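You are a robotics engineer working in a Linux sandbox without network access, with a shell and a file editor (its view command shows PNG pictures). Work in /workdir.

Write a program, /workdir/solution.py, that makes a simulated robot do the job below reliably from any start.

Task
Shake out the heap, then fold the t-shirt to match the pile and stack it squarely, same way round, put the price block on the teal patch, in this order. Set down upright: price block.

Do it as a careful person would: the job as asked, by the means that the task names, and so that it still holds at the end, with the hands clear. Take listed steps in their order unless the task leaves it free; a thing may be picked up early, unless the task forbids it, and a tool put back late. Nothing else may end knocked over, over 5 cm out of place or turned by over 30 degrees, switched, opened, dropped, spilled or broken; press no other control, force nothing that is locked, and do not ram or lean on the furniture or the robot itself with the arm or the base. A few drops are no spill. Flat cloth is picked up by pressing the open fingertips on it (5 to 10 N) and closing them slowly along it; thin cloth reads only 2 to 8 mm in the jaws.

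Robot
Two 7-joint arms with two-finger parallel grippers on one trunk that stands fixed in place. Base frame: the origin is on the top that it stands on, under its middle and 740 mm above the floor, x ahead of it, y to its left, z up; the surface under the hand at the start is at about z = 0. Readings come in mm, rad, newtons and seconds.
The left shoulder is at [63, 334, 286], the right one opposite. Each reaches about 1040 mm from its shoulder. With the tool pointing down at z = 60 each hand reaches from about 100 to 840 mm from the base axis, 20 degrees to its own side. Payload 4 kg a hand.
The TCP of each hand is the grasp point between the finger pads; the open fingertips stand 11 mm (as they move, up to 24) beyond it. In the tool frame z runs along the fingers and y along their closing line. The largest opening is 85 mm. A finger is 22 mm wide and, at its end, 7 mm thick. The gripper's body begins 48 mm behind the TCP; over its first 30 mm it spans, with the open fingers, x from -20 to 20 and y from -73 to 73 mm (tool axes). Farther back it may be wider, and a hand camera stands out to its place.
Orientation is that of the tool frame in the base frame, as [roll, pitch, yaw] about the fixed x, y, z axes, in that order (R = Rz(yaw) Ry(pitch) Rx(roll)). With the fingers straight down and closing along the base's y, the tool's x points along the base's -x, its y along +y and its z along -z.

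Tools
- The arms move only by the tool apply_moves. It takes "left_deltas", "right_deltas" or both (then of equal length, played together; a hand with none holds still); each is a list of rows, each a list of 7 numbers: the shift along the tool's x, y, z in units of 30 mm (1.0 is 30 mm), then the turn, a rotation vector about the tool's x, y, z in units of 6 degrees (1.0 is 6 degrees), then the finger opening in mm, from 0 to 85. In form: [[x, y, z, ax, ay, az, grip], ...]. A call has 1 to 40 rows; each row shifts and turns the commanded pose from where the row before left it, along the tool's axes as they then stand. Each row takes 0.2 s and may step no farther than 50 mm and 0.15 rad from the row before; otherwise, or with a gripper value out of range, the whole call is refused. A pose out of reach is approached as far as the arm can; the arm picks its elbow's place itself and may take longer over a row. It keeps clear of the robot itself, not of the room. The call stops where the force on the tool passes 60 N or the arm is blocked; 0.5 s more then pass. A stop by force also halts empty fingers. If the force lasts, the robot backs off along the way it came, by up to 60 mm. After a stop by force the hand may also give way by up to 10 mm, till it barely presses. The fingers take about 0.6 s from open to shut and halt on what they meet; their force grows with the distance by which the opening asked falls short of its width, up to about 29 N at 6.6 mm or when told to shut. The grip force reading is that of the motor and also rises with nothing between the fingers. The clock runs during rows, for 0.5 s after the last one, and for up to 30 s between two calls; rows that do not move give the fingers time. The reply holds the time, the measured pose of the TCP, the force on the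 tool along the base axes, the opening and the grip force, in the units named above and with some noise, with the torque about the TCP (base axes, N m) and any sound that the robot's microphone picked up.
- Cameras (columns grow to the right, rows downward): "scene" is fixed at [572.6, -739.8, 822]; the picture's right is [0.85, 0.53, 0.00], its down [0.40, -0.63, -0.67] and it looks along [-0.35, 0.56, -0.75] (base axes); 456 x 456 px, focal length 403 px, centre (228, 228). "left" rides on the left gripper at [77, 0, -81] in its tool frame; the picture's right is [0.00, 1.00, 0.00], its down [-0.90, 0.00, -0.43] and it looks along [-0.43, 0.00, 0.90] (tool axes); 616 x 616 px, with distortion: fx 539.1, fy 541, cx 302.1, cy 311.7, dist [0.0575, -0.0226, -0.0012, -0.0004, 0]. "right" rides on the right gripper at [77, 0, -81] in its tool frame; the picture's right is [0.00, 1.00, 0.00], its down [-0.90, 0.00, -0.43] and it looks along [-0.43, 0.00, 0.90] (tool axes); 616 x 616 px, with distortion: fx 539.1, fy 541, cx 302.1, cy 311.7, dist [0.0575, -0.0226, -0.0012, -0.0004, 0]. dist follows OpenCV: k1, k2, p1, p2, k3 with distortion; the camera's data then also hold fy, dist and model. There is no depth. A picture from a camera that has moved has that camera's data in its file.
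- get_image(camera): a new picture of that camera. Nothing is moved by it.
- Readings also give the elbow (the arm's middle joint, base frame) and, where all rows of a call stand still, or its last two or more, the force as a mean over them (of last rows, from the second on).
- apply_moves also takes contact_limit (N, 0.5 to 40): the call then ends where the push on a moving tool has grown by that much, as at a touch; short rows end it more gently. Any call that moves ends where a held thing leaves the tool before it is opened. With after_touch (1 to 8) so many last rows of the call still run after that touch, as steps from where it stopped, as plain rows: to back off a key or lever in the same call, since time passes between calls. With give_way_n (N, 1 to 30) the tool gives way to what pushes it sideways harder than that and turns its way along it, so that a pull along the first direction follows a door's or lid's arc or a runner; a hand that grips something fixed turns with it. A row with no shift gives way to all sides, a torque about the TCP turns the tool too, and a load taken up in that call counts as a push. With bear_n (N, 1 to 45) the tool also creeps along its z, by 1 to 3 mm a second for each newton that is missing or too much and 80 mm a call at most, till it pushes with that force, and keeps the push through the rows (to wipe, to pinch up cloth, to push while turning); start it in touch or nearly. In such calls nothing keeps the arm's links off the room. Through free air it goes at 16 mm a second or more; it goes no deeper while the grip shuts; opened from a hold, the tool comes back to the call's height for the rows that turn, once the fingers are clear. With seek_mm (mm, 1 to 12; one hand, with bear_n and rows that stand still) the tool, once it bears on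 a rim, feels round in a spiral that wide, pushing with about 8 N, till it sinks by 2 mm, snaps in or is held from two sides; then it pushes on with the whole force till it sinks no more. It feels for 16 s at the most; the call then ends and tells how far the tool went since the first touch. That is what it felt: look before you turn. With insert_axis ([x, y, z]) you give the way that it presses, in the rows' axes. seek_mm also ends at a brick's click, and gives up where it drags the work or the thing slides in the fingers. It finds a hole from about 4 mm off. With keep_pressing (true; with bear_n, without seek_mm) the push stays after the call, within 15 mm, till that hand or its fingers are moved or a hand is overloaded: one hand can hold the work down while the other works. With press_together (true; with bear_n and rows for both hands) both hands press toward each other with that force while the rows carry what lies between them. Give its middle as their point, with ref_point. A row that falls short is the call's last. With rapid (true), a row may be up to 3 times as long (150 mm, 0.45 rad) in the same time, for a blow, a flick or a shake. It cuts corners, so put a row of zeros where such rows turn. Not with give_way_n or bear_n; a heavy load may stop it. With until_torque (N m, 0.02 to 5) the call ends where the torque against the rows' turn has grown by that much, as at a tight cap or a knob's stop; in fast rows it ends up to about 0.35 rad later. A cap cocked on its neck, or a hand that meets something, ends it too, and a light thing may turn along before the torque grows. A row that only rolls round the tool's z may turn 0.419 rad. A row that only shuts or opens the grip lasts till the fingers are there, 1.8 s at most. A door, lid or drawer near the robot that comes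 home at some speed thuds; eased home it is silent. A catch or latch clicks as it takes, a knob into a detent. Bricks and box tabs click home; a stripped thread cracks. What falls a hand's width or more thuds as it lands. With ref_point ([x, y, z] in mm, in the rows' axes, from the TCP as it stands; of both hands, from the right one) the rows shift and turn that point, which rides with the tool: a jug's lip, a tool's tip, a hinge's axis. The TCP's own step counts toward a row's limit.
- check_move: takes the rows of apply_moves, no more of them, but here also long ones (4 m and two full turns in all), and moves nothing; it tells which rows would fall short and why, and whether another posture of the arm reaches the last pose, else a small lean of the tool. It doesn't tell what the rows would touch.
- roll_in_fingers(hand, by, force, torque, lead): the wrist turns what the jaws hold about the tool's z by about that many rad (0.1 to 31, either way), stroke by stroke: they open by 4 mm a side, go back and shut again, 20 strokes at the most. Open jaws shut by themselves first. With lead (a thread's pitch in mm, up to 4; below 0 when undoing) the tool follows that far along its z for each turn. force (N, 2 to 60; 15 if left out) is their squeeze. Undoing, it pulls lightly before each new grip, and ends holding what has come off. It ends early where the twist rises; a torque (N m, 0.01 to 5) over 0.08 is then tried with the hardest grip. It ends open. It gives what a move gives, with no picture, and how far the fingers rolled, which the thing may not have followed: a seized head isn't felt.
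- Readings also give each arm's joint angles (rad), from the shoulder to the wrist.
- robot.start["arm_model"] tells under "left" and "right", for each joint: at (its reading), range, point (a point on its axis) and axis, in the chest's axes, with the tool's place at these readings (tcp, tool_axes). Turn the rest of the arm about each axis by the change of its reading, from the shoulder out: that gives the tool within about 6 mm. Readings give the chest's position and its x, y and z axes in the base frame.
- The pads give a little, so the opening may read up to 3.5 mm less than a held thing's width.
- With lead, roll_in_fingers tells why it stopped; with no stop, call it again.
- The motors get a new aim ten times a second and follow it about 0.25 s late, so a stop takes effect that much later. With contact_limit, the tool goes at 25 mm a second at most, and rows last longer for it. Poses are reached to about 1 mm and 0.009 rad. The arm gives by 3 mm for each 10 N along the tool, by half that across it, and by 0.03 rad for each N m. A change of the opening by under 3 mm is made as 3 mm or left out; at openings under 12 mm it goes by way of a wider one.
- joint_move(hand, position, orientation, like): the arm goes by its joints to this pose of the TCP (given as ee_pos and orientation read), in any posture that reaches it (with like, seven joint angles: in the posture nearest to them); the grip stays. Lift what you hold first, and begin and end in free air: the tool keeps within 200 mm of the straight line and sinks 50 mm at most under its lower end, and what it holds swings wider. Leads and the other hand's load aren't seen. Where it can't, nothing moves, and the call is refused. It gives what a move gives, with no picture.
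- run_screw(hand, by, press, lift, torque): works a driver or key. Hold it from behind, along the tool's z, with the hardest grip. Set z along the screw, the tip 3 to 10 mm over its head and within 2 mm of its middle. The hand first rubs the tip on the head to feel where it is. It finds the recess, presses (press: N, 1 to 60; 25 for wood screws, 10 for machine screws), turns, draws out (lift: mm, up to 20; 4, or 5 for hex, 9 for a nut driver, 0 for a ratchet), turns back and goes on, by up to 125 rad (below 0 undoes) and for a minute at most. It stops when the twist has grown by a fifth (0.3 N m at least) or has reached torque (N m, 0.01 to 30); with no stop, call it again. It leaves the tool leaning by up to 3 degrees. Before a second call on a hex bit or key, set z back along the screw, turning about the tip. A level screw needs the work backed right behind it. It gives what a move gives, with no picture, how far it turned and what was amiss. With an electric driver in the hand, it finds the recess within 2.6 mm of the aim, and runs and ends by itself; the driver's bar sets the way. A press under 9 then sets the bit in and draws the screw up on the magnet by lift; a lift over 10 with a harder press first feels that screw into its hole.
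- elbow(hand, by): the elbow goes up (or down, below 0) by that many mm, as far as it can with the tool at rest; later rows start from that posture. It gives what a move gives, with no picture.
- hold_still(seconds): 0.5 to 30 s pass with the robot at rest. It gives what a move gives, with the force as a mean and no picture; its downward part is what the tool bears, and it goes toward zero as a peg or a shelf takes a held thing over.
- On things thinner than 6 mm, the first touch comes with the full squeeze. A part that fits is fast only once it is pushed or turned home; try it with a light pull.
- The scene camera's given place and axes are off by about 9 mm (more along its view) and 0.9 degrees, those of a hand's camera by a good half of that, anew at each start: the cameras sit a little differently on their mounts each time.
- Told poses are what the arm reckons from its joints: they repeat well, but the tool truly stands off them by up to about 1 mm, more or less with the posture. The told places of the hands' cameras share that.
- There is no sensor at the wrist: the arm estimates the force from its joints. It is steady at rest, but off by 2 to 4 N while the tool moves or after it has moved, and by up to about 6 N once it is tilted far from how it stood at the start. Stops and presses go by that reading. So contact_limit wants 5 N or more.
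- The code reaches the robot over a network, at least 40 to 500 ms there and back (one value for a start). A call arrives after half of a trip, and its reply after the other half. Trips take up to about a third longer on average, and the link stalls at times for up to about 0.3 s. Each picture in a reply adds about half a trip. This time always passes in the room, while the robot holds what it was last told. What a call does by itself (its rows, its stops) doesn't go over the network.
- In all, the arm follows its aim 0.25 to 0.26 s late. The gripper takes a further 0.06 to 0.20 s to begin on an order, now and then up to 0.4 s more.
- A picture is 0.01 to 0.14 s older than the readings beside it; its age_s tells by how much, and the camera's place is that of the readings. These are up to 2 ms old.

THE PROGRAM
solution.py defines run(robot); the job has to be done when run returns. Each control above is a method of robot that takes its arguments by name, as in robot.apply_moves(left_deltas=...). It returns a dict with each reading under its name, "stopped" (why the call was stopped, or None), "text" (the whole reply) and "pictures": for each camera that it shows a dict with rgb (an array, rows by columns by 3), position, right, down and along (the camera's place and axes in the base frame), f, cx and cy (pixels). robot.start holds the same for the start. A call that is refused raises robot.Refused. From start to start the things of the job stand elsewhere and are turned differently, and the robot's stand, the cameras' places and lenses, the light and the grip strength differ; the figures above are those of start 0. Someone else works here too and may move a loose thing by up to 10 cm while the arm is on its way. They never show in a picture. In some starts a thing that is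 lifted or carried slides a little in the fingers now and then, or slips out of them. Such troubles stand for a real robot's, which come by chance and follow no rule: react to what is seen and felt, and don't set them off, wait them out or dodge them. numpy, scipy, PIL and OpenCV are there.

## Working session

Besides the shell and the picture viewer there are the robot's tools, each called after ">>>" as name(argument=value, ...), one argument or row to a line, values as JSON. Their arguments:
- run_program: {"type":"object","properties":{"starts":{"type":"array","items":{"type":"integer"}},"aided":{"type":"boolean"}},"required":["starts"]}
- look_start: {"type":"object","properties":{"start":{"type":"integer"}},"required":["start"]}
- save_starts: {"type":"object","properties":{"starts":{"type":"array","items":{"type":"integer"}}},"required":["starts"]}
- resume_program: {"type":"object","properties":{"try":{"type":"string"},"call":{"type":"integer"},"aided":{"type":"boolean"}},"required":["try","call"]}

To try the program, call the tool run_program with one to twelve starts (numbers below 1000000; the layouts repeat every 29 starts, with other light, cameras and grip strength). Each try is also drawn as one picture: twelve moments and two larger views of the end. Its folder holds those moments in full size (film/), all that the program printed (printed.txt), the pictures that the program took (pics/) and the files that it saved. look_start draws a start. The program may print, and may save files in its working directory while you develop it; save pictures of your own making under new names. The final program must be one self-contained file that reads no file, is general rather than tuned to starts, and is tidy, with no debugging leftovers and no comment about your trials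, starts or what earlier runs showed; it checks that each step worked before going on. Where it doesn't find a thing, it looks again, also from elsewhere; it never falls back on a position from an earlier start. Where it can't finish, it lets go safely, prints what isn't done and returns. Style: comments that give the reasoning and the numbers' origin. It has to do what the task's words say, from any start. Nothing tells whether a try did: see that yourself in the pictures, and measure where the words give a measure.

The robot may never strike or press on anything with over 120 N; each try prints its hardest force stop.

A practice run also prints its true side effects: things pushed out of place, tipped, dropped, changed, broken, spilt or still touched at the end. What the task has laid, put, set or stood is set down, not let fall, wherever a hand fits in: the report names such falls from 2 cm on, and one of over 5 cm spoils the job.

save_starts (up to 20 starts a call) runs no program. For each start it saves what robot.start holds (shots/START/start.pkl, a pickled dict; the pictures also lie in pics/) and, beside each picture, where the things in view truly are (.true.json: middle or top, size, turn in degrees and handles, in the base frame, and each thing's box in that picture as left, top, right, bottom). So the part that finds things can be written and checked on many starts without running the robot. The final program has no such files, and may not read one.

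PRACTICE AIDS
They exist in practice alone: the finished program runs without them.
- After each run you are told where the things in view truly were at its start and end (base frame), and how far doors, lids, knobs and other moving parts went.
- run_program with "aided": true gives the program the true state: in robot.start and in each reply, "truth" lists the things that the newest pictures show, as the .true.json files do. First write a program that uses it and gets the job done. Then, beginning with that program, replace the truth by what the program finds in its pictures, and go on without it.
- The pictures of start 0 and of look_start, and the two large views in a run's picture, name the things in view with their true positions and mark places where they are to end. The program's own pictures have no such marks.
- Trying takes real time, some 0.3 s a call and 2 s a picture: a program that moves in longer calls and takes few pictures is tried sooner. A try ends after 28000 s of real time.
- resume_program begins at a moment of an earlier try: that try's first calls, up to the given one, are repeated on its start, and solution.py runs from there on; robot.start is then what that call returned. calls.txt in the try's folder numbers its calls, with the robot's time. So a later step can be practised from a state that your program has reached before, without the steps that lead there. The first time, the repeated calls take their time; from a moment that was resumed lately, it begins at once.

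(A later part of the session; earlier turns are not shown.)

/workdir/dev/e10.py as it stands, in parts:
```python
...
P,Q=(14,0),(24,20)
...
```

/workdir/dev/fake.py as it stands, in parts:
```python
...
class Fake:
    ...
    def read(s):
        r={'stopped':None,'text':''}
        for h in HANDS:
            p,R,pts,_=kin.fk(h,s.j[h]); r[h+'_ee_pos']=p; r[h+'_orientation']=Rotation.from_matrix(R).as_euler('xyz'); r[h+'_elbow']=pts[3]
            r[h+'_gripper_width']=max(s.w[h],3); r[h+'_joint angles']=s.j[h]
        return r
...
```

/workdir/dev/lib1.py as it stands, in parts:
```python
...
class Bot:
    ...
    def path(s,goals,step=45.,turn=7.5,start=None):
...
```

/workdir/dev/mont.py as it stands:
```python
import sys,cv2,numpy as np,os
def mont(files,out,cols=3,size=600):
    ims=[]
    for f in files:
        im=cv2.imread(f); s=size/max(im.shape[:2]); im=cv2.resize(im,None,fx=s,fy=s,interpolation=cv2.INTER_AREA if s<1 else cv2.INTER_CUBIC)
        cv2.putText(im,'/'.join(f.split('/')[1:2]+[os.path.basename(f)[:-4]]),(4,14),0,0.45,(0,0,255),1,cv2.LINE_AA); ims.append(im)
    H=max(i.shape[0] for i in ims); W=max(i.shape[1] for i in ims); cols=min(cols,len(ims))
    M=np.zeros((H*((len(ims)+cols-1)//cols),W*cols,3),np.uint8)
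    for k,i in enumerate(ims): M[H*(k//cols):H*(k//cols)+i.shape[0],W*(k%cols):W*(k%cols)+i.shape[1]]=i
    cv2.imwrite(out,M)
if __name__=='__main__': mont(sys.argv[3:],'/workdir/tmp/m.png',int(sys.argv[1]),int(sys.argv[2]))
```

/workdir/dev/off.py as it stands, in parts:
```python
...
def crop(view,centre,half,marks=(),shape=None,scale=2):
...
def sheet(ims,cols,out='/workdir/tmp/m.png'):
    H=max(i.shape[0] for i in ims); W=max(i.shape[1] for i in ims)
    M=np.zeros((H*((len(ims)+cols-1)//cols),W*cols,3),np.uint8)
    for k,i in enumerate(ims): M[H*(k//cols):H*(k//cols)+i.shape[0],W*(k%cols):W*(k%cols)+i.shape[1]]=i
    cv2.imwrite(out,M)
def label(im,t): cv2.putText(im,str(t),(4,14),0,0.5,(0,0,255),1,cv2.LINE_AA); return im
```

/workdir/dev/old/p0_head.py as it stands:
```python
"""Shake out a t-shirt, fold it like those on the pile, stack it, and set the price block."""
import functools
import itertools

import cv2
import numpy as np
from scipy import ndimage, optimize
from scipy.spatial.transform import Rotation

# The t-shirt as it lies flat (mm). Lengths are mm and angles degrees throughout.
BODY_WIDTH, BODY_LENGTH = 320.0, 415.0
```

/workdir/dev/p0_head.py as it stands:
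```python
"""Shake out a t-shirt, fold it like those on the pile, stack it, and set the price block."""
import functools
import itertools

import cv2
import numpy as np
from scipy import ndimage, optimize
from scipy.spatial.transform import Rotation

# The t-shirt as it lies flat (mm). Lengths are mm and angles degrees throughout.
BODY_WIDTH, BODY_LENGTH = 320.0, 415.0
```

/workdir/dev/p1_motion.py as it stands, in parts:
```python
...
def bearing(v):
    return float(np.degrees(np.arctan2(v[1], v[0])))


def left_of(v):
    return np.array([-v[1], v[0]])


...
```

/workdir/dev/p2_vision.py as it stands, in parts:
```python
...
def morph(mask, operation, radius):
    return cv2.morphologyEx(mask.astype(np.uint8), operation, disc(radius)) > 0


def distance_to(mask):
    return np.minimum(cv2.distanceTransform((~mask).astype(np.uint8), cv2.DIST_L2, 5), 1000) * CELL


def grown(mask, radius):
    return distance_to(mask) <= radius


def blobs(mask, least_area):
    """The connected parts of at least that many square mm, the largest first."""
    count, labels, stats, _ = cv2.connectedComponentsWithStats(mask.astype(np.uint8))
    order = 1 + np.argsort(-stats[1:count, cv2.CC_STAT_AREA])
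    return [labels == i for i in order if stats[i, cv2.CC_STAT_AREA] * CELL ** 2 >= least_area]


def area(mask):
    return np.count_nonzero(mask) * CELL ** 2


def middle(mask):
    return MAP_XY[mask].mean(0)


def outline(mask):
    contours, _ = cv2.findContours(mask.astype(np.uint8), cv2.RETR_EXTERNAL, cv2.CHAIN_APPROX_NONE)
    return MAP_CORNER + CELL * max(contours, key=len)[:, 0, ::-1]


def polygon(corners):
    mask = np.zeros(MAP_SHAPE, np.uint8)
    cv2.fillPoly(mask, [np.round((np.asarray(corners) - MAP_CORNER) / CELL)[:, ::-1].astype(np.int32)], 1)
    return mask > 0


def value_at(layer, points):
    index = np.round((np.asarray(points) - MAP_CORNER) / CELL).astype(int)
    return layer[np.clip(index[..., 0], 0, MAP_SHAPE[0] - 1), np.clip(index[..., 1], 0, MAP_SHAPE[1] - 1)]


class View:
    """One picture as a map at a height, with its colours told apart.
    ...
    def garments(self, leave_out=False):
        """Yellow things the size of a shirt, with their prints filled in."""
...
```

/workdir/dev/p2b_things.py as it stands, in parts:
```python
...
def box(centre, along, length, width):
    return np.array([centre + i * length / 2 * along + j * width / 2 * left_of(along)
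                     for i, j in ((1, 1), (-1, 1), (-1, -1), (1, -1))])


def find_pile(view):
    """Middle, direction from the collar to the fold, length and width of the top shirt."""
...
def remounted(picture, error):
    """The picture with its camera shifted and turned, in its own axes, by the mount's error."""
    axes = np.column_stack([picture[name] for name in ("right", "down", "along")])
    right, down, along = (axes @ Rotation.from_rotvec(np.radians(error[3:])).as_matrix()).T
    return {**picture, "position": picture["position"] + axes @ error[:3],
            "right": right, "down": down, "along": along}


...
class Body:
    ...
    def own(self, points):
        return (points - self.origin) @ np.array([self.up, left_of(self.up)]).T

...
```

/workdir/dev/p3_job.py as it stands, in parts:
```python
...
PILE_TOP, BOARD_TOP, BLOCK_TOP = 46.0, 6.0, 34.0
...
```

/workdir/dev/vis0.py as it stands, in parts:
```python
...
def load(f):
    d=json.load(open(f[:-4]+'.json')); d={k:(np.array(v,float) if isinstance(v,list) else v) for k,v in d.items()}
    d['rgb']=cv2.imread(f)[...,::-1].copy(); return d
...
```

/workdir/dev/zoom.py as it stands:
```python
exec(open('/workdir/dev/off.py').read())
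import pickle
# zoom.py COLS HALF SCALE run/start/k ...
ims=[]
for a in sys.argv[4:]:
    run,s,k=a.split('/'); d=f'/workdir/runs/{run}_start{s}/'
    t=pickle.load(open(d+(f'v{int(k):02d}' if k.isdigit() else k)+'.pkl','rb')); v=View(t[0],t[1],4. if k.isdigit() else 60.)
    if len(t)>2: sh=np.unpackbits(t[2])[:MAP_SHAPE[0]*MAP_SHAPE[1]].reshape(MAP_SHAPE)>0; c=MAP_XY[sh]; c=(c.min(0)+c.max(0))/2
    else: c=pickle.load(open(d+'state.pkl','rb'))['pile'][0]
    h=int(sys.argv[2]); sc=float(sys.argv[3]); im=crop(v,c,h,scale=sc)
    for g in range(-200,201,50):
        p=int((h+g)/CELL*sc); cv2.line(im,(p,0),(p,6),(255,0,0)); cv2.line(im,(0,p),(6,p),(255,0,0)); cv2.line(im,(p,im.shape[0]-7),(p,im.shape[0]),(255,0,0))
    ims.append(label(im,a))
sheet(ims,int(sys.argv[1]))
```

```bash
cd /workdir; python3 dev/mont.py 5 380 runs/015_start{0,3,4,8,21}/s1*_end.png $(for s in 0 3 4 8 21; do ls runs/015_start$s/s*hanging.png | head -1; done); ls runs/015_start21/film
```

```text
00_0s.png
01_30s.png
02_48s.png
03_79s.png
04_111s.png
05_148s.png
06_183s.png
07_235s.png
08_296s.png
09_370s.png
10_394s.png
11_433s.png
```

View /workdir/tmp/m.png

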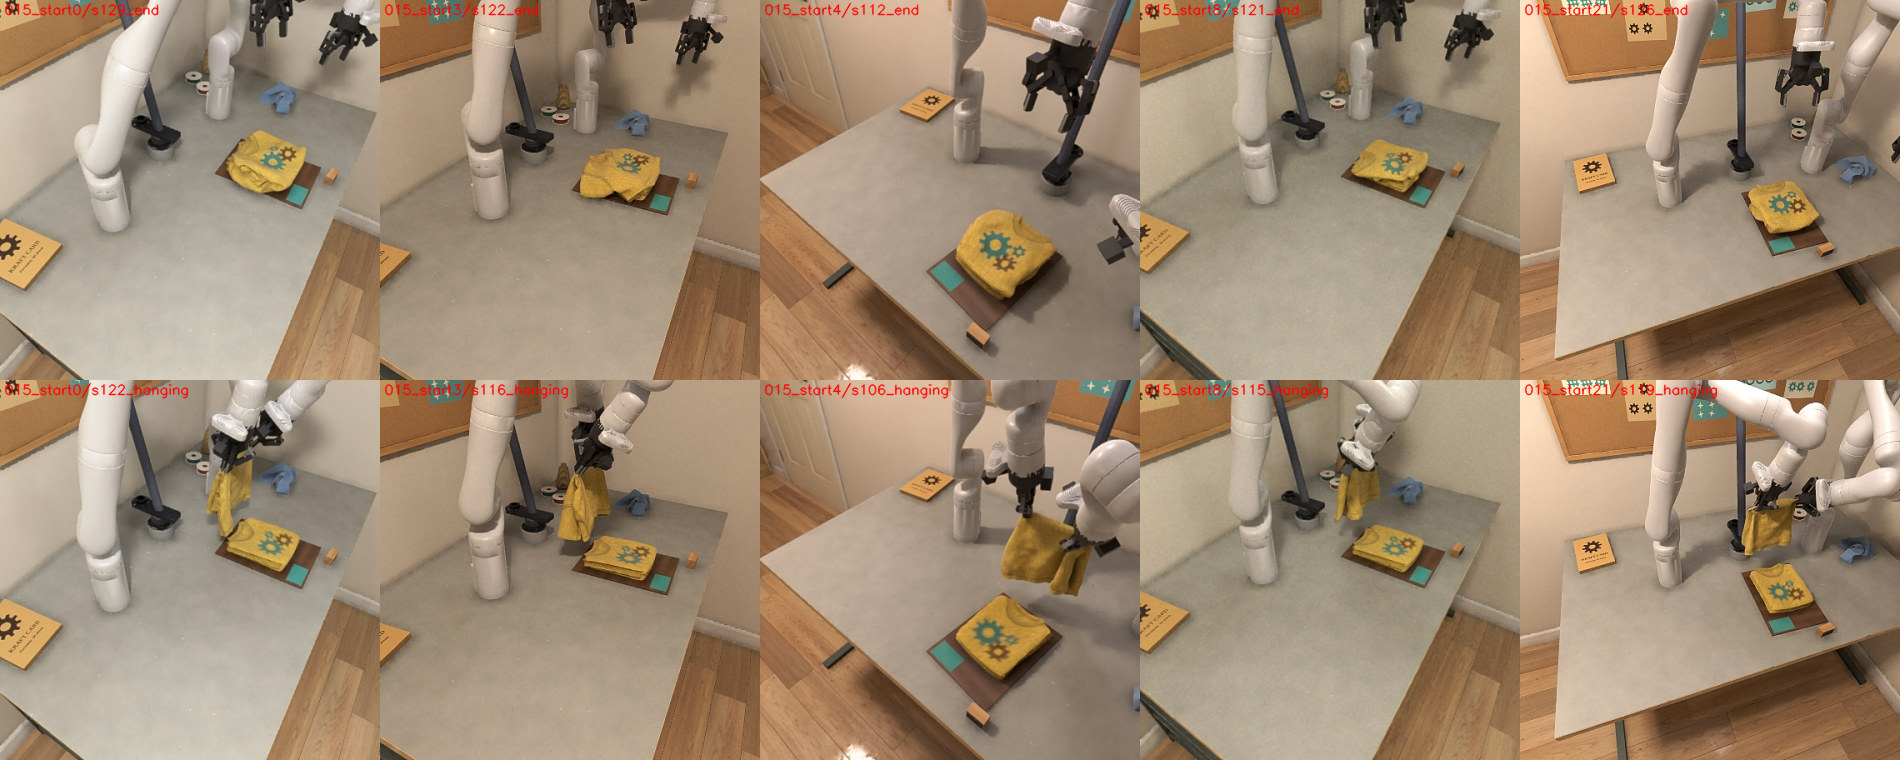

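```bash
cd /workdir; python3 - <<'E'
import json,glob
f=sorted(glob.glob('shots/0/pics/*scene*.true.json'))[0]
for t in json.load(open(f))['things']: print(t)
E
ls runs/015_start21/pics | tail -8; python3 - <<'E'
import json,glob
fs=sorted(glob.glob('/workdir/runs/015_start21/pics/*.true.json'))
print(len(fs))
if fs:
  for t in json.load(open(fs[-5]))['things']: print(t)
E
```

```text
{'name': 'rumpled yellow t-shirt', 'centre': [259.0, -551.0, 28.0], 'corners': [[361.0, -614.0, 13.0], [259.0, -439.0, 11.0], [137.0, -520.0, 7.0], [270.0, -650.0, 38.0]], 'top_z': 73.0, 'own_corners': [[324.0, -559.0, 2.0], [283.0, -477.0, 2.0], [249.0, -455.0, 1.0], [315.0, -626.0, 1.0]], 'lies_open': 0.2, 'neck': [158.0, -545.0, 2.0], 'box': [97, 327, 187, 437]}
{'name': 'price block', 'centre': [568.0, 192.0, 17.0], 'size': [50.0, 26.0, 34.0], 'yaw': 85.0, 'tilt': 0, 'foot_top_z': [0.0, 34.0], 'box': [388, 201, 407, 223]}
{'name': 'teal patch', 'top': [497.0, 63.0, 6.0], 'size': [80.0, 50.0], 'yaw': 91.0}
{'name': 'folded yellow t-shirt', 'centre': [344.0, 122.0, 37.0], 'size': [189.0, 229.0, 21.0], 'yaw': 92.0, 'tilt': 0, 'foot_top_z': [27.0, 48.0], 'box': [273, 165, 360, 224]}
{'name': 'shirt board', 'centre': [373.0, 120.0, 3.0], 'size': [220.0, 310.0, 6.0], 'yaw': 91.0, 'tilt': 0, 'foot_top_z': [0.0, 6.0], 'box': [258, 166, 386, 251]}
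{'name': 'folded yellow t-shirt', 'centre': [336.0, 119.0, 16.0], 'size': [189.0, 229.0, 21.0], 'yaw': 91.0, 'tilt': 0, 'foot_top_z': [4.0, 28.0], 'box': [271, 193, 351, 230]}
166_scene.json
166_scene.png
169_left.json
169_left.png
172_right.json
172_right.png
173_scene.json
173_scene.png
0
```

```bash
cd /workdir; python3 dev/zoom.py 3 290 2.1 015/5/5 015/5/6 015/5/7 015/5/8 015/5/9 015/0/7; grep neck runs/015_start5/log.txt | tail -12 | cut -c1-130
```

```text
       [[263, -551, 2], [225, -467, 2], [193, -443, 1], [250, -617, 1]] neck [97, -529, 2] open 0.2 top 73.0
       [[263, -551, 2], [225, -467, 2], [193, -443, 1], [250, -617, 1]] neck [97, -529, 2] open 0.2 top 73.0
       [[263, -551, 2], [225, -467, 2], [193, -443, 1], [250, -617, 1]] neck [97, -529, 2] open 0.2 top 73.0
       [[263, -551, 2], [225, -467, 2], [193, -443, 1], [250, -617, 1]] neck [97, -529, 2] open 0.2 top 73.0
       [[394, -517, 7], [505, -338, 6], [405, -38, 7], [407, -494, 1]] neck [499, -270, 3] open 0.4 top 45.0
       [[237, -489, 4], [463, -270, 6], [247, -23, 13], [250, -466, 5]] neck [375, -237, 2] open 0.34 top 49.0
       [[530, -482, 2], [259, -418, 12], [224, -108, 15], [653, -207, -52]] neck [470, -62, 2] open 0.9 top 24.0
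       [[228, -395, 2], [222, -117, 20], [562, -48, 11], [602, -394, 1]] neck [649, -249, -11] open 0.88 top 46.0
       [[234, -403, 2], [202, -109, 2], [550, -55, 3], [596, -389, 2]] neck [637, -234, -1] open 0.9 top 26.0
       [[210, -388, 9], [211, -102, 2], [558, -66, 3], [573, -400, 2]] neck [627, -255, 2] open 0.9 top 27.0
       [[218, -389, 4], [232, -103, 2], [578, -77, 2], [580, -406, 2]] neck [637, -267, -2] open 0.88 top 25.0
       [[141, -298, 3], [193, -13, 2], [522, -82, 4], [496, -371, 2]] neck [568, -232, 2] open 0.84 top 25.0
```

View /workdir/tmp/m.png

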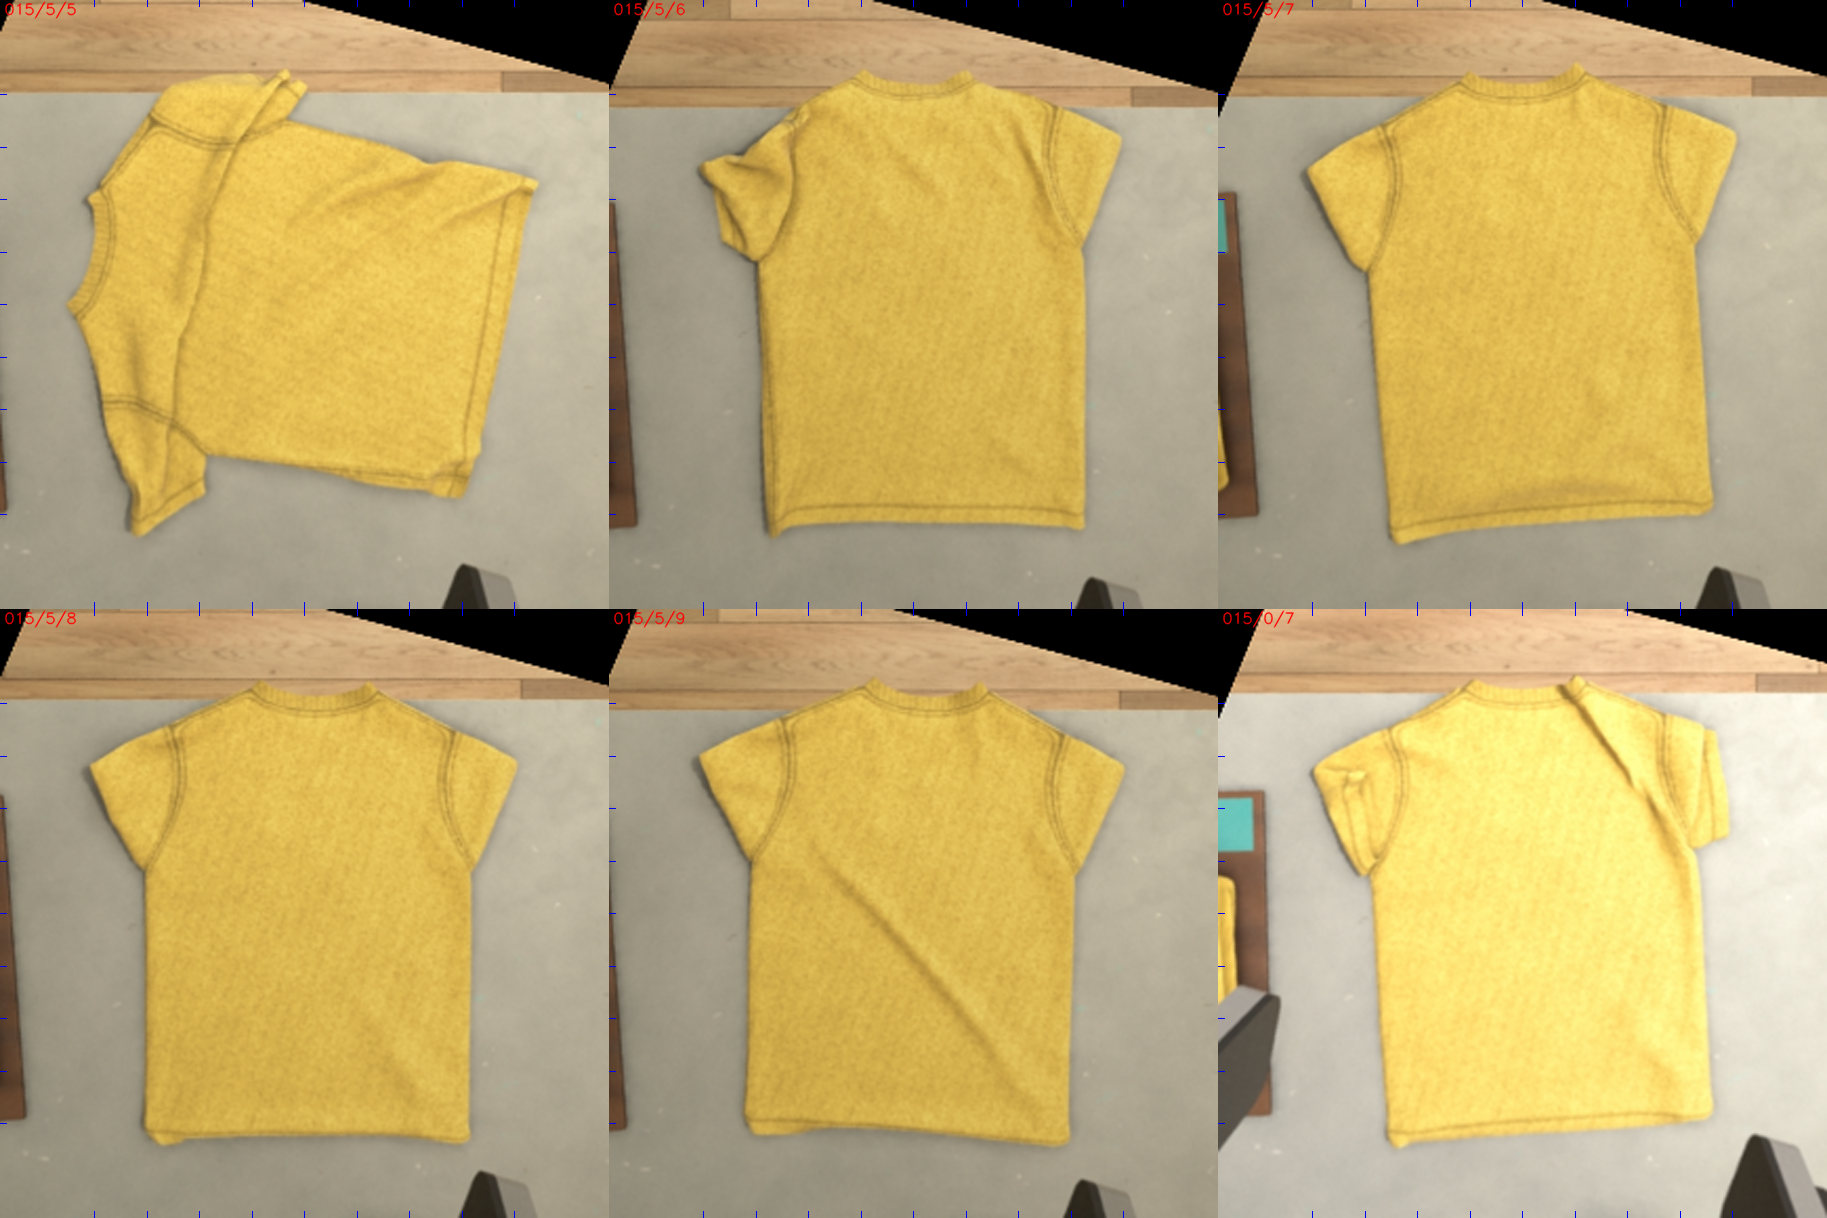

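```bash
cd /workdir; python3 dev/zoom.py 3 230 2.7 015/3/8 015/3/9 015/7/8 015/21/8 015/21/9 015/4/8
```

```text
(no output)
```

View /workdir/tmp/m.png

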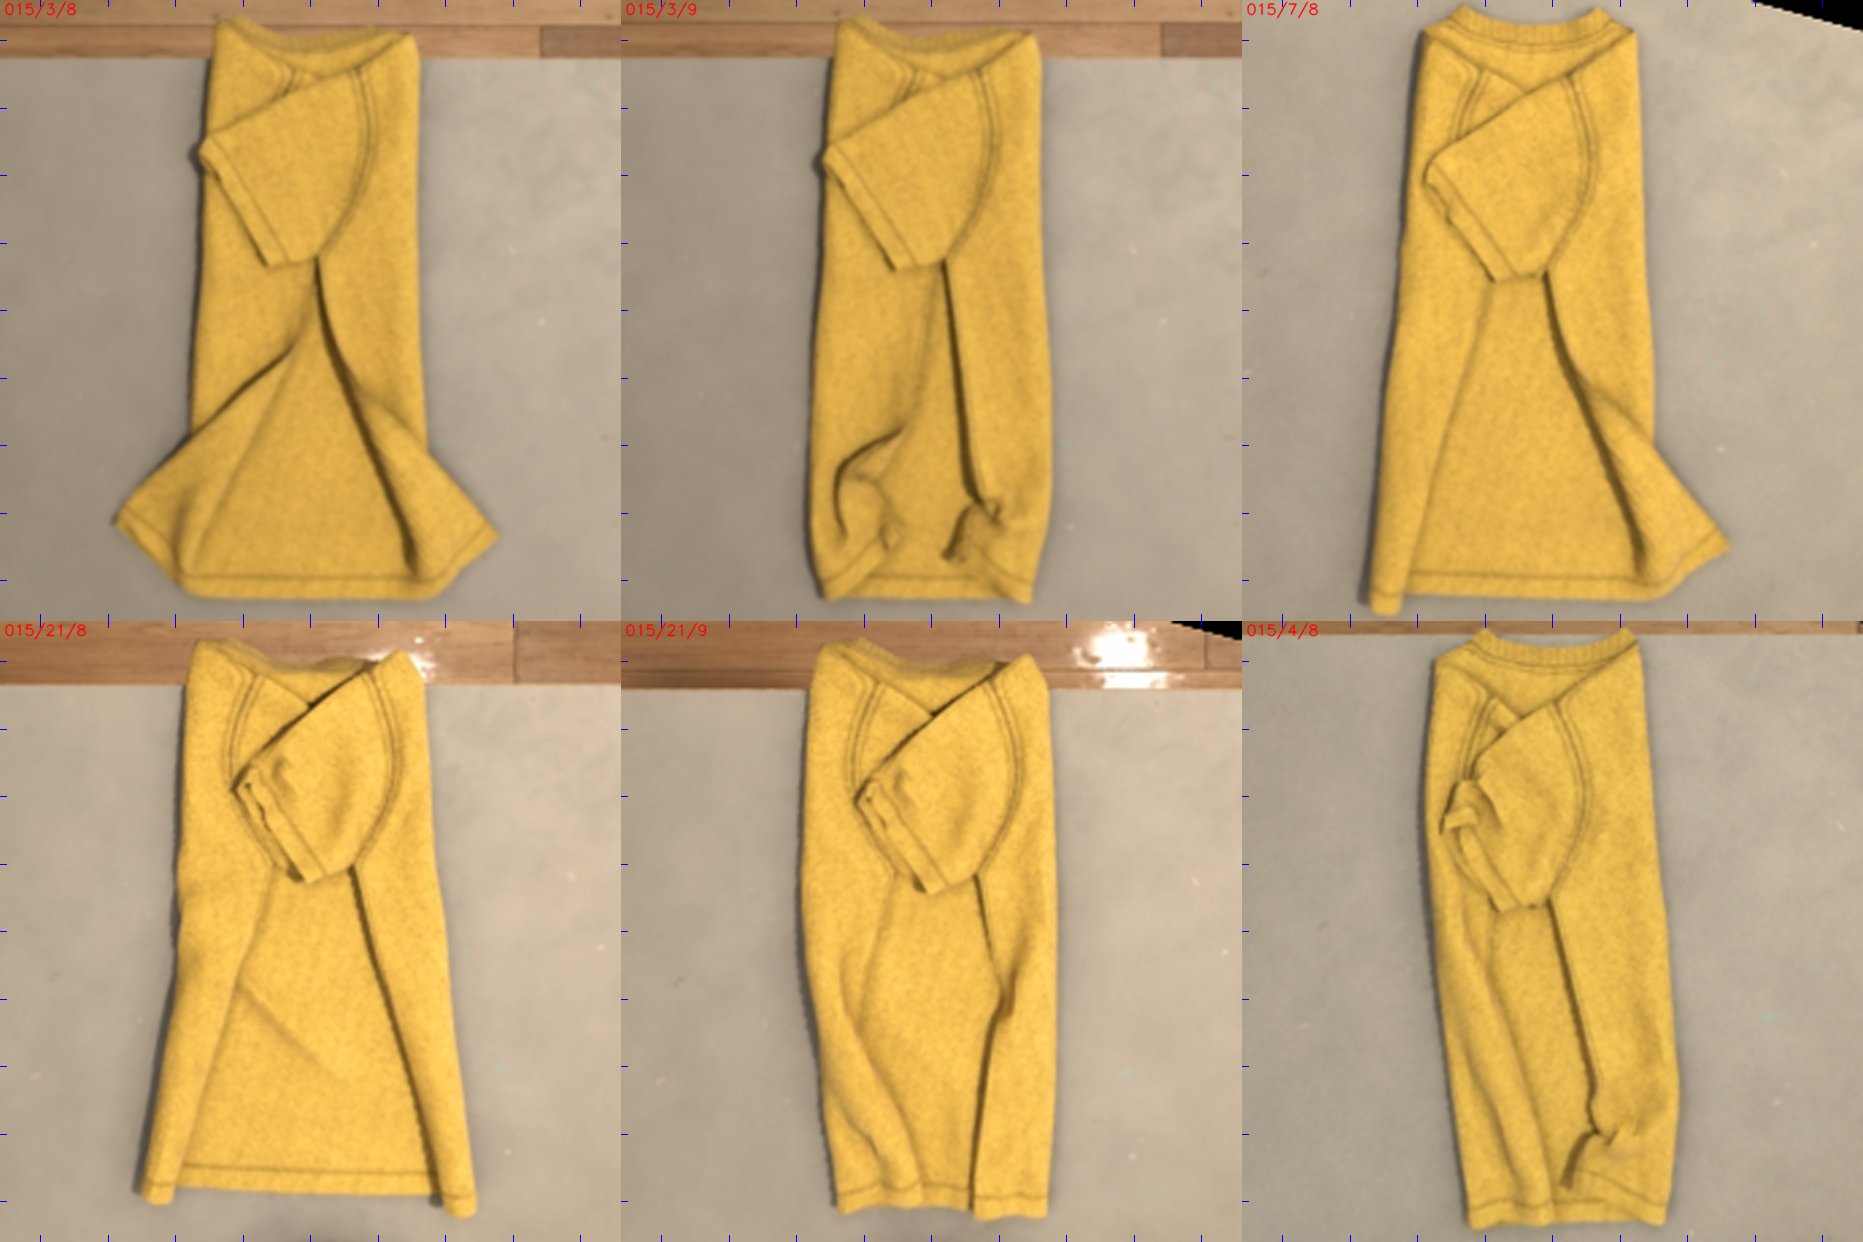

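```bash
cd /workdir; cat dev/off.py; cat dev/fake.py | head -70; cat dev/t3.py; cat dev/build.sh; grep -n "seek\|survey" runs/015_start3/log.txt | head; sed -n 1,30p runs/015_start3/log.txt | cut -c1-150; ls runs/015_start3/pics | head -40 | tr '\n' ' '
```

```text
import sys,glob,json; sys.path.insert(0,'/workdir/dev')
exec(''.join(open('/workdir/dev/'+f).read() for f in ['p0_head.py','p1_motion.py','p2_vision.py','p2b_things.py','p3_job.py','p4_fold.py','p5_run.py']))
from vis0 import load
def crop(view,centre,half,marks=(),shape=None,scale=2):
    im=np.clip(view.rgb,0,255).astype(np.uint8)[...,::-1]
    i,j=((np.array(centre)-MAP_CORNER)/CELL).astype(int); h=int(half/CELL)
    im=np.pad(im,((h,h),(h,h),(0,0)))[i:i+2*h,j:j+2*h]; im=cv2.resize(im,None,fx=scale,fy=scale,interpolation=cv2.INTER_CUBIC)
    px=lambda p:tuple(int(v) for v in (((np.array(p[:2])-MAP_CORNER)/CELL-[i-h,j-h]+.5)*scale)[::-1])
    if shape is not None:
        for p in outline(shape): cv2.circle(im,px(p),0,(255,0,0))
    for p,c in marks: cv2.circle(im,px(p),4,c,-1)
    return im[::-1,::-1].copy()
def sheet(ims,cols,out='/workdir/tmp/m.png'):
    H=max(i.shape[0] for i in ims); W=max(i.shape[1] for i in ims)
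    M=np.zeros((H*((len(ims)+cols-1)//cols),W*cols,3),np.uint8)
    for k,i in enumerate(ims): M[H*(k//cols):H*(k//cols)+i.shape[0],W*(k%cols):W*(k%cols)+i.shape[1]]=i
    cv2.imwrite(out,M)
def label(im,t): cv2.putText(im,str(t),(4,14),0,0.5,(0,0,255),1,cv2.LINE_AA); return im
exec(open('/workdir/dev/off.py').read())
import kin,pickle
class Fake:
    class Refused(Exception): pass
    def __init__(s,st,verbose=False):
        s.j={h:np.array(st[h+'_joint angles']) for h in HANDS}; s.w={h:85. for h in HANDS}; s.t=0; s.n=0; s.issues=[]; s.mingap=999; s.v=verbose
        s.start=s.read(); s.tag=''; s.back=None; s.minback=999
    def read(s):
        r={'stopped':None,'text':''}
        for h in HANDS:
            p,R,pts,_=kin.fk(h,s.j[h]); r[h+'_ee_pos']=p; r[h+'_orientation']=Rotation.from_matrix(R).as_euler('xyz'); r[h+'_elbow']=pts[3]
            r[h+'_gripper_width']=max(s.w[h],3); r[h+'_joint angles']=s.j[h]
        return r
    def gap(s):
        A=[]
        for h in HANDS:
            p,R,pts,_=kin.fk(h,s.j[h]); L=np.vstack([np.linspace(SHOULDER[h]*[1,1,0],SHOULDER[h],6),np.linspace(SHOULDER[h],pts[3],8),np.linspace(pts[3],p-310*R[:,2],7)])
            A.append((np.vstack([L,p+HAND_BALLS[:,:3]@R.T]),np.r_[np.full(len(L),50.),HAND_BALLS[:,3]]))
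            if s.back is not None:
                P,r=A[-1]; b=((P[7:,:2]@s.back[0])-r[7:]).min()-s.back[1]
                if b<s.minback: s.minback=b; s.backtag=s.tag
            P,r=A[-1]; post=(np.hypot(P[:,0],P[:,1])-r).min()-25
            if post<10: s.issues.append(f'{s.tag}:post{h[0]}{post:.0f}')
        (a,ra),(b,rb)=A; return (np.linalg.norm(a[:,None]-b,axis=-1)-ra[:,None]-rb).min()
    def apply_moves(s,**kw):
        s.n+=1; H=[h for h in HANDS if h+'_deltas' in kw]; cur={h:kin.fk(h,s.j[h])[:2] for h in H}
        N=len(kw[H[0]+'_deltas']); assert 1<=N<=40; s.t+=.8
        for i in range(N):
            dt=.2; bad=False
            for h in H:
                d=np.array(kw[h+'_deltas'][i]); p,R=cur[h]; p=p+R@d[:3]*30; R=R@Rotation.from_rotvec(np.radians(d[3:6]*6)).as_matrix(); cur[h]=p,R
                j,e=kin.ik(h,s.j[h],p,R); dt=max(dt,np.abs(j-s.j[h]).max()/1.0); s.j[h]=j; s.w[h]=d[6]
                if e>4: s.issues.append(f'{s.tag}:short {h} {np.round(p)} {np.round(np.degrees(j))}'); bad=True
            s.t+=dt; g=s.gap()
            if g<s.mingap: s.mingap,s.gaptag=g,s.tag
            if bad: break
        if 'bear_n' in kw: s.t+=1.5
        return s.read()
    def joint_move(s,hand,position,orientation,like):
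        s.j[hand],e=kin.ik(hand,like,np.array(position),Rotation.from_euler('xyz',orientation).as_matrix(),its=100); s.t+=5
        if s.tag: s.issues.append(s.tag+':swing')
        return s.read()
    def elbow(s,hand,by):
        p,R,pts,_=kin.fk(hand,s.j[hand]); j=s.j[hand].copy(); s.t+=1.5; s.issues.append(s.tag+':elbow'+hand[0])
        for _ in range(30):
            c=j.copy(); c[2]-=np.clip(c[2],-.1,.1); c,e=kin.ik(hand,c,p,R)
            if e>1: break
            j=c
        s.j[hand]=j; return s.read()
def layout(s):
    T=json.load(open(f'/workdir/shots/{s}/pics/000_scene.true.json'))['things']
    P=max([t for t in T if 'folded' in t['name']],key=lambda t:t['centre'][2]); B=[t for t in T if 'block' in t['name']][0]; A=[t for t in T if 'teal' in t['name']][0]
    return T[0],P,B,A
def make(s):
    f=Fake(pickle.load(open(f'/workdir/shots/{s}/start.pkl','rb'))); job=Job(f); H,P,B,A=layout(s)
    job.pile=(np.array(P['centre'][:2]),heading(P['yaw']-90),215.,178.); job.arms.forward=job.pile[1]
    job.snap=lambda *a:None
    job.arms.swing('left',job.rest('left')); job.arms.swing('right',job.rest('right'))
    f.back=(job.pile[1],min(SHOULDER[h][:2]@job.pile[1] for h in HANDS)-50)
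    return f,job,H,P,B,A
def step(f,tag,fn,*a,**k):
    f.tag=tag; t=f.t
    try: r=fn(*a,**k)
    except Trouble as e: f.issues.append(f'{tag}:TROUBLE {e}'); r=None
    f.times=getattr(f,'times',[])+[f'{tag}{f.t-t:.0f}']; return r
exec(open('/workdir/dev/fake.py').read())
import time
def I(v): return [int(round(float(x))) for x in v]
exec(open('/workdir/dev/e10.py').read().split('class DevJob2')[0])
for s in [int(a) for a in sys.argv[1:]]:
    f,job,H,P,B,A=make(s); t0=time.time(); job.opt=dict(zip(K,VAR.get(s,VAR[0]))); job.flopped=lambda *a:False; job.view=None
    for h in HANDS:
        for yaw, distance, aside in ((110, 560, 150), (110, 560, -150), (110, 300, 0),(230, 300, 0), (230, 560, -150), (230, 560, 150)):
            step(f,'cal'+h[0],job.look,h,np.array(A['top'][:2])+aside*heading(yaw+90),distance,6,yaw)
    f.times=[]
    job.edge=B['centre'][0]+56; job.edge=524 if job.edge<540 else 570 if job.edge<585 else 624
    job.spot=np.array([max(136,job.edge-405),P['centre'][1]-388])
    if s==10: job.spot,job.edge=np.array([248.,-204]),724
    S=job.spot; X,Y=np.array([1.,0]),np.array([0,1.])
    step(f,'look',job.look,'right',H['centre'][:2],660); step(f,'look',job.look,'right',H['centre'][:2],480)
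    step(f,'cone',job.hang_from,(np.array(H['own_corners'][2][:2]),job.pile[1]))
    step(f,'look',job.look,'right',job.shirt_at,660)
    step(f,'pair',job.spread,(S+[190,215],X),(S+[200,-220],X))
    step(f,'look',job.look,'right',job.shirt_at,660)
    step(f,'pair2',job.spread,(S+[12,235],X),(S+[300,-110],Y))
    step(f,'look',job.look,'right',job.shirt_at,660)
    step(f,'hem',job.spread,(S+[290,148],heading(-45)),(S+[290,-148],heading(45)),hem=True)
    step(f,'look',job.look,'right',job.shirt_at,660)
    pts=[(0,160),(280,160),(260,205),(330,245),(395,95),(415,55),(400,0)]; pts+= [(u,-v) for u,v in pts[-2::-1]]
    shape=polygon(S+np.array(pts)); body=Body(shape,S+[0,160],S-[0,160])
    strip=polygon(S+np.array([(0,80),(395,88),(435,55),(420,0),(435,-55),(395,-88),(0,-80)]))
    pk=strip&(MAP_XY[...,0]>S[0]+215); cur=[strip]
    def fs(*a): job.look('right',job.shirt_at,660); return cur[0],None
    job.find_shirt=fs
    step(f,'brush',job.brush_out,body,1); step(f,'brush',job.brush_out,body,-1)
    step(f,'sides',job.fold_sides,body)
    step(f,f'across',job.fold_across,body,strip)
    step(f,f'stack',job.stack,body,pk)
    step(f,'look',job.look,'left',job.pile[0],480,60); step(f,'restack',job.restack,66)
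    print(s,f'gap {f.mingap:.0f}@{f.gaptag} back {f.minback:.0f}@{f.backtag} cpu {time.time()-t0:.0f}',[i for i in dict.fromkeys(f.issues) if 'elbow' not in i])
print(*f.times)
#!/bin/sh
cd /workdir/dev; cat p0_head.py p1_motion.py p2_vision.py p2b_things.py p3_job.py p4_fold.py p5_run.py "$@" > ../solution.py
#1 [  13s t=7.3] call<swing joint_move {'hand': 'left'}  L[379, 67, 523, 130, 3, -6] f[-1, 3, -2] w=85.1 e694 R[445, -607, 286, 0, 0, 0] f[0, 0, 0] w=
#2 [  16s t=None] call<snap get_image {'camera': 'left'} 
       [[322, -651, 2], [306, -561, 2], [279, -529, 1], [294, -712, 1]] neck [166, -591, 2] open 0.21 top 73.0
#3 [  27s t=14.0] call<swing joint_move {'hand': 'right'}  L[379, 67, 523, 130, 3, -6] f[-1, 3, -2] w=85.1 e694 R[429, -307, 330, 150, -6, 0] f[-2, 0,
#4 [  29s t=15.2] call<travel 2   L[344, 1, 530, 130, 6, -9] f[-1, 1, -2] w=85.1 e694 R[430, -307, 330, 150, -6, 0] f[-2, 0, 1] w=85.1 e695
#5 [  31s t=None] call<snap get_image {'camera': 'left'} 
       [[322, -651, 2], [306, -561, 2], [279, -529, 1], [294, -712, 1]] neck [166, -591, 2] open 0.21 top 73.0
#6 [  35s t=17.1] call<travel 3   L[329, -65, 467, 110, 6, -15] f[-1, 3, -2] w=85.1 e697 R[428, -307, 330, 150, -6, 0] f[-2, 0, 1] w=85.1 e695
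#7 [  37s t=None] call<snap get_image {'camera': 'left'} 
       [[322, -651, 2], [306, -561, 2], [279, -529, 1], [294, -712, 1]] neck [166, -591, 2] open 0.21 top 73.0
#8 [  43s t=20.3] call<travel 6   L[587, 38, 466, 110, 9, -15] f[-1, 2, -2] w=85.1 e633 R[429, -307, 330, 150, -6, 0] f[-2, -1, 0] w=85.1 e695
#9 [  45s t=None] call<snap get_image {'camera': 'left'} 
       [[322, -651, 2], [306, -561, 2], [279, -529, 1], [294, -712, 1]] neck [166, -591, 2] open 0.21 top 73.0
#10 [  49s t=23.7] call<travel 6   L[475, -14, 205, 110, 6, -15] f[-2, 1, 0] w=85.1 e658 R[429, -307, 330, 150, -6, 0] f[-2, -1, 0] w=85.1 e695
#11 [  51s t=None] call<snap get_image {'camera': 'left'} 
       [[322, -651, 2], [306, -561, 2], [279, -529, 1], [294, -712, 1]] neck [166, -591, 2] open 0.21 top 73.0
#12 [  58s t=28.2] call<travel 16   L[463, -96, 209, 230, 9, 9] f[-2, 1, -2] w=85.1 e583 R[429, -308, 330, 150, -6, 0] f[-2, 1, -1] w=85.1 e694
#13 [  60s t=None] call<snap get_image {'camera': 'left'} 
       [[322, -651, 2], [306, -561, 2], [279, -529, 1], [294, -712, 1]] neck [166, -591, 2] open 0.21 top 73.0
#14 [  65s t=30.9] call<travel 7   L[330, -10, 466, 230, 12, 12] f[0, 2, -1] w=85.1 e677 R[430, -306, 330, 150, -6, 0] f[-1, 0, 0] w=85.1 e695
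#15 [  66s t=None] call<snap get_image {'camera': 'left'} 
       [[322, -651, 2], [306, -561, 2], [279, -529, 1], [294, -712, 1]] neck [166, -591, 2] open 0.21 top 73.0
#16 [  70s t=33.0] call<travel 4   L[488, -108, 450, 230, 21, 1] f[0, 2, 0] w=85.1 e618 R[429, -307, 331, 150, -6, 0] f[-2, -1, 0] w=85.1 e695
#17 [  72s t=None] call<snap get_image {'camera': 'left'} 
       [[322, -651, 2], [306, -561, 2], [279, -529, 1], [294, -712, 1]] neck [166, -591, 2] open 0.21 top 73.0
#18 [  79s t=36.9] call<travel 13   L[337, -52, 430, 130, 9, -9] f[0, 2, -1] w=85.1 e696 R[429, -307, 330, 150, -6, 0] f[-2, -1, -1] w=85.1 e695
#19 [  81s t=None] call<snap get_image {'camera': 'left'} 
       [[322, -651, 2], [306, -561, 2], [279, -529, 1], [294, -712, 1]] neck [166, -591, 2] open 0.21 top 73.0
#20 [  87s t=41.4] call<travel 11   L[427, 358, 328, 154, -6, 0] f[2, 0, 0] w=85.1 e694 R[329, -88, 470, 110, 6, -12] f[-1, -1, 0] w=85.1 e697
#21 [  89s t=None] call<snap get_image {'camera': 'right'} 
000_left.json 000_left.png 000_right.json 000_right.png 000_scene.json 000_scene.png 003_left.json 003_left.png 007_left.json 007_left.png 009_left.json 009_left.png 012_left.json 012_left.png 014_left.json 014_left.png 017_left.json 017_left.png 019_left.json 019_left.png 021_left.json 021_left.png 024_left.json 024_left.png 026_right.json 026_right.png 029_right.json 029_right.png 031_right.json 031_right.png 035_right.json 035_right.png 037_right.json 037_right.png 040_right.json 040_right.png 042_right.json 042_right.png 045_right.json 045_right.png 
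```

```bash
cd /workdir; cat > tmp/j1.py <<'E'
exec(open('/workdir/dev/off.py').read())
import pickle,re,os
def I(v): return [int(round(float(x))) for x in v]
def pileview(d,st):
    best=None
    for f in sorted(glob.glob(d+'pics/0[12]*_left.png')):
        pic=load(f); v=View(remounted(pic,st['mount']['left']),st['grey']['left'],PILE_TOP); p=find_pile(v)
        if p is not None:
            e=np.linalg.norm(p[0]-st['pile'][0])
            if best is None or e<best[0]: best=e,v
    return best[1]
def ink(view,shape):
    teal=morph(shape&view.teal,cv2.MORPH_OPEN,2)
    brown=morph(shape&~view.yellow&~grown(teal,5)&grown(teal,75)&(distance_to(~shape)>5),cv2.MORPH_OPEN,2)
    return middle(teal),middle(blobs(brown,100)[0]),area(teal),area(blobs(brown,100)[0])
ims=[]
for d in sorted(glob.glob('/workdir/runs/01[45]_start*/')):
    if not os.path.exists(d+'top.pkl'): continue
    st=pickle.load(open(d+'state.pkl','rb')); c,al,L,W=st['pile']; own=lambda p:(p-c)@np.array([al,left_of(al)]).T
    pv=pileview(d,st); sh=[s for s in pv.garments() if value_at(s,c)][0]; t0,b0,at,ab=ink(pv,sh)
    out=[]
    for tag in ('top','topr'):
        if not os.path.exists(d+tag+'.pkl'): continue
        pic,g=pickle.load(open(d+tag+'.pkl','rb')); v=View(pic,g,62.); sh=[s for s in v.garments() if value_at(s,c)][0]
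        t,b,a1,a2=ink(v,sh); o=own(outline(sh))
        out.append(f"cam{I(own(pic['position'][:2]))},{pic['position'][2]:.0f} t{I(own(t))} r{bearing(b-t)-bearing(b0-t0):.0f} d{np.linalg.norm(b-t):.0f} a{a1:.0f} ext{I([o[:,0].min(),o[:,0].max(),o[:,1].min(),o[:,1].max()])}")
        if tag=='top': 
            im=crop(v,c,170,shape=polygon(box(c,al,229,189)),scale=2.2); ims.append(label(im,d.split('/')[-2]))
    L_=open(d+'log.txt').read().split('call<release')
    lines=[l for l in open(d+'log.txt') if 'neck' in l]
    k=[i for i,l in enumerate(open(d+'log.txt').read().split('\n')) if "get_image {'camera': 'left'}" in l]
    al_=open(d+'log.txt').read().split('\n'); k=[i for i in k if int(re.match(r'#(\d+)',al_[i]).group(1))>60][0]
    nums=[int(x) for x in re.findall(r'-?\d+',al_[k+1])]; P=np.array(nums[:15]).reshape(5,3)
    print(d.split('/')[-2],I([L,W]),'ref t',I(own(t0)),f'd{np.linalg.norm(b0-t0):.0f} a{at:.0f}','| neck',I(own(P[4,:2])),'hem',I(own(P[0,:2])),I(own(P[1,:2])),'top',nums[-2])
    for o in out: print('      ',o)
sheet(ims,5)
E
python3 tmp/j1.py
```

```text
014_start1 [218, 178] ref t [33, -24] d61 a1936 | neck [-99, 26] hem [-47, -73] [-10, 92] top 83
       cam[59, -65],516 t[22, 1] r-5 d62 a2660 ext[-109, 123, -101, 127]
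014_start12 [216, 179] ref t [35, -22] d60 a1792 | neck [-112, -1] hem [2, -90] [-19, 92] top 92
       cam[31, -22],543 t[19, -24] r6 d61 a2376 ext[-120, 135, -134, 116]
014_start2 [215, 178] ref t [34, -24] d62 a1796 | neck [-78, -38] hem [-83, -138] [-73, 95] top 75
       cam[36, -44],541 t[58, -37] r6 d63 a2684 ext[-104, 125, -122, 129]
014_start21 [216, 178] ref t [33, -23] d60 a1876 | neck [-71, 33] hem [2, -115] [-9, 112] top 82
       cam[57, -124],525 t[54, 1] r-3 d62 a2688 ext[-104, 146, -123, 111]
014_start24 [217, 180] ref t [33, -23] d60 a1904 | neck [-77, 9] hem [-40, -107] [-24, 109] top 89
       cam[131, 6],519 t[45, -19] r-4 d63 a3176 ext[-101, 146, -107, 109]
014_start3 [217, 178] ref t [34, -23] d61 a1892 | neck [-117, 28] hem [45, -102] [23, 115] top 92
       cam[30, -50],535 t[14, -9] r1 d59 a2592 ext[-126, 142, -123, 108]
014_start4 [218, 179] ref t [34, -23] d61 a1916 | neck [-62, 23] hem [-37, -119] [-23, 100] top 88
       cam[61, -45],534 t[59, -10] r-6 d66 a2188 ext[-103, 146, -116, 114]
014_start5 [216, 181] ref t [33, -21] d61 a1904 | neck [-122, 2] hem [-36, -127] [-41, 98] top 83
       cam[104, -59],530 t[7, -18] r-1 d61 a2828 ext[-124, 122, -116, 114]
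014_start7 [217, 180] ref t [33, -22] d61 a1852 | neck [-64, 11] hem [-76, -108] [-6, 119] top 80
       cam[112, -43],526 t[64, -15] r-2 d63 a2704 ext[-101, 140, -108, 114]
014_start8 [217, 178] ref t [34, -23] d61 a1904 | neck [-125, -10] hem [-21, -110] [-15, 108] top 83
       cam[28, -45],547 t[0, -21] r3 d62 a2936 ext[-127, 127, -110, 102]
015_start0 [216, 179] ref t [34, -22] d61 a1892 | neck [-85, 7] hem [-49, -94] [-88, 89] top 87
       cam[103, -50],516 t[36, -15] r-3 d64 a2412 ext[-100, 124, -122, 110]
       cam[-3, -8],553 t[34, -16] r-6 d64 a2308 ext[-106, 122, -119, 110]
015_start21 [216, 178] ref t [32, -23] d61 a1908 | neck [-102, 7] hem [-45, -108] [-36, 83] top 87
       cam[59, -126],524 t[21, -15] r-2 d64 a3056 ext[-112, 130, -113, 97]
       cam[2, -14],543 t[22, -18] r-2 d63 a2996 ext[-114, 128, -107, 101]
015_start3 [217, 179] ref t [34, -23] d62 a1920 | neck [-112, 71] hem [-40, -78] [-53, 99] top 80
       cam[30, -49],535 t[19, 7] r-9 d60 a2764 ext[-121, 119, -123, 124]
       cam[-1, 16],535 t[20, 6] r-9 d60 a2684 ext[-121, 118, -116, 127]
015_start4 [218, 179] ref t [34, -24] d61 a1912 | neck [-106, 11] hem [-65, -96] [-39, 88] top 87
       cam[38, -70],533 t[21, -17] r-6 d61 a2768 ext[-119, 125, -122, 104]
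       cam[4, -8],540 t[21, -19] r-6 d61 a2824 ext[-119, 125, -120, 102]
015_start8 [216, 179] ref t [35, -21] d61 a1864 | neck [-91, -49] hem [-21, -97] [-42, 120] top 93
       cam[32, -45],546 t[36, -44] r8 d64 a2668 ext[-109, 129, -109, 112]
       cam[-2, -7],552 t[38, -46] r9 d64 a2548 ext[-111, 130, -109, 114]
```

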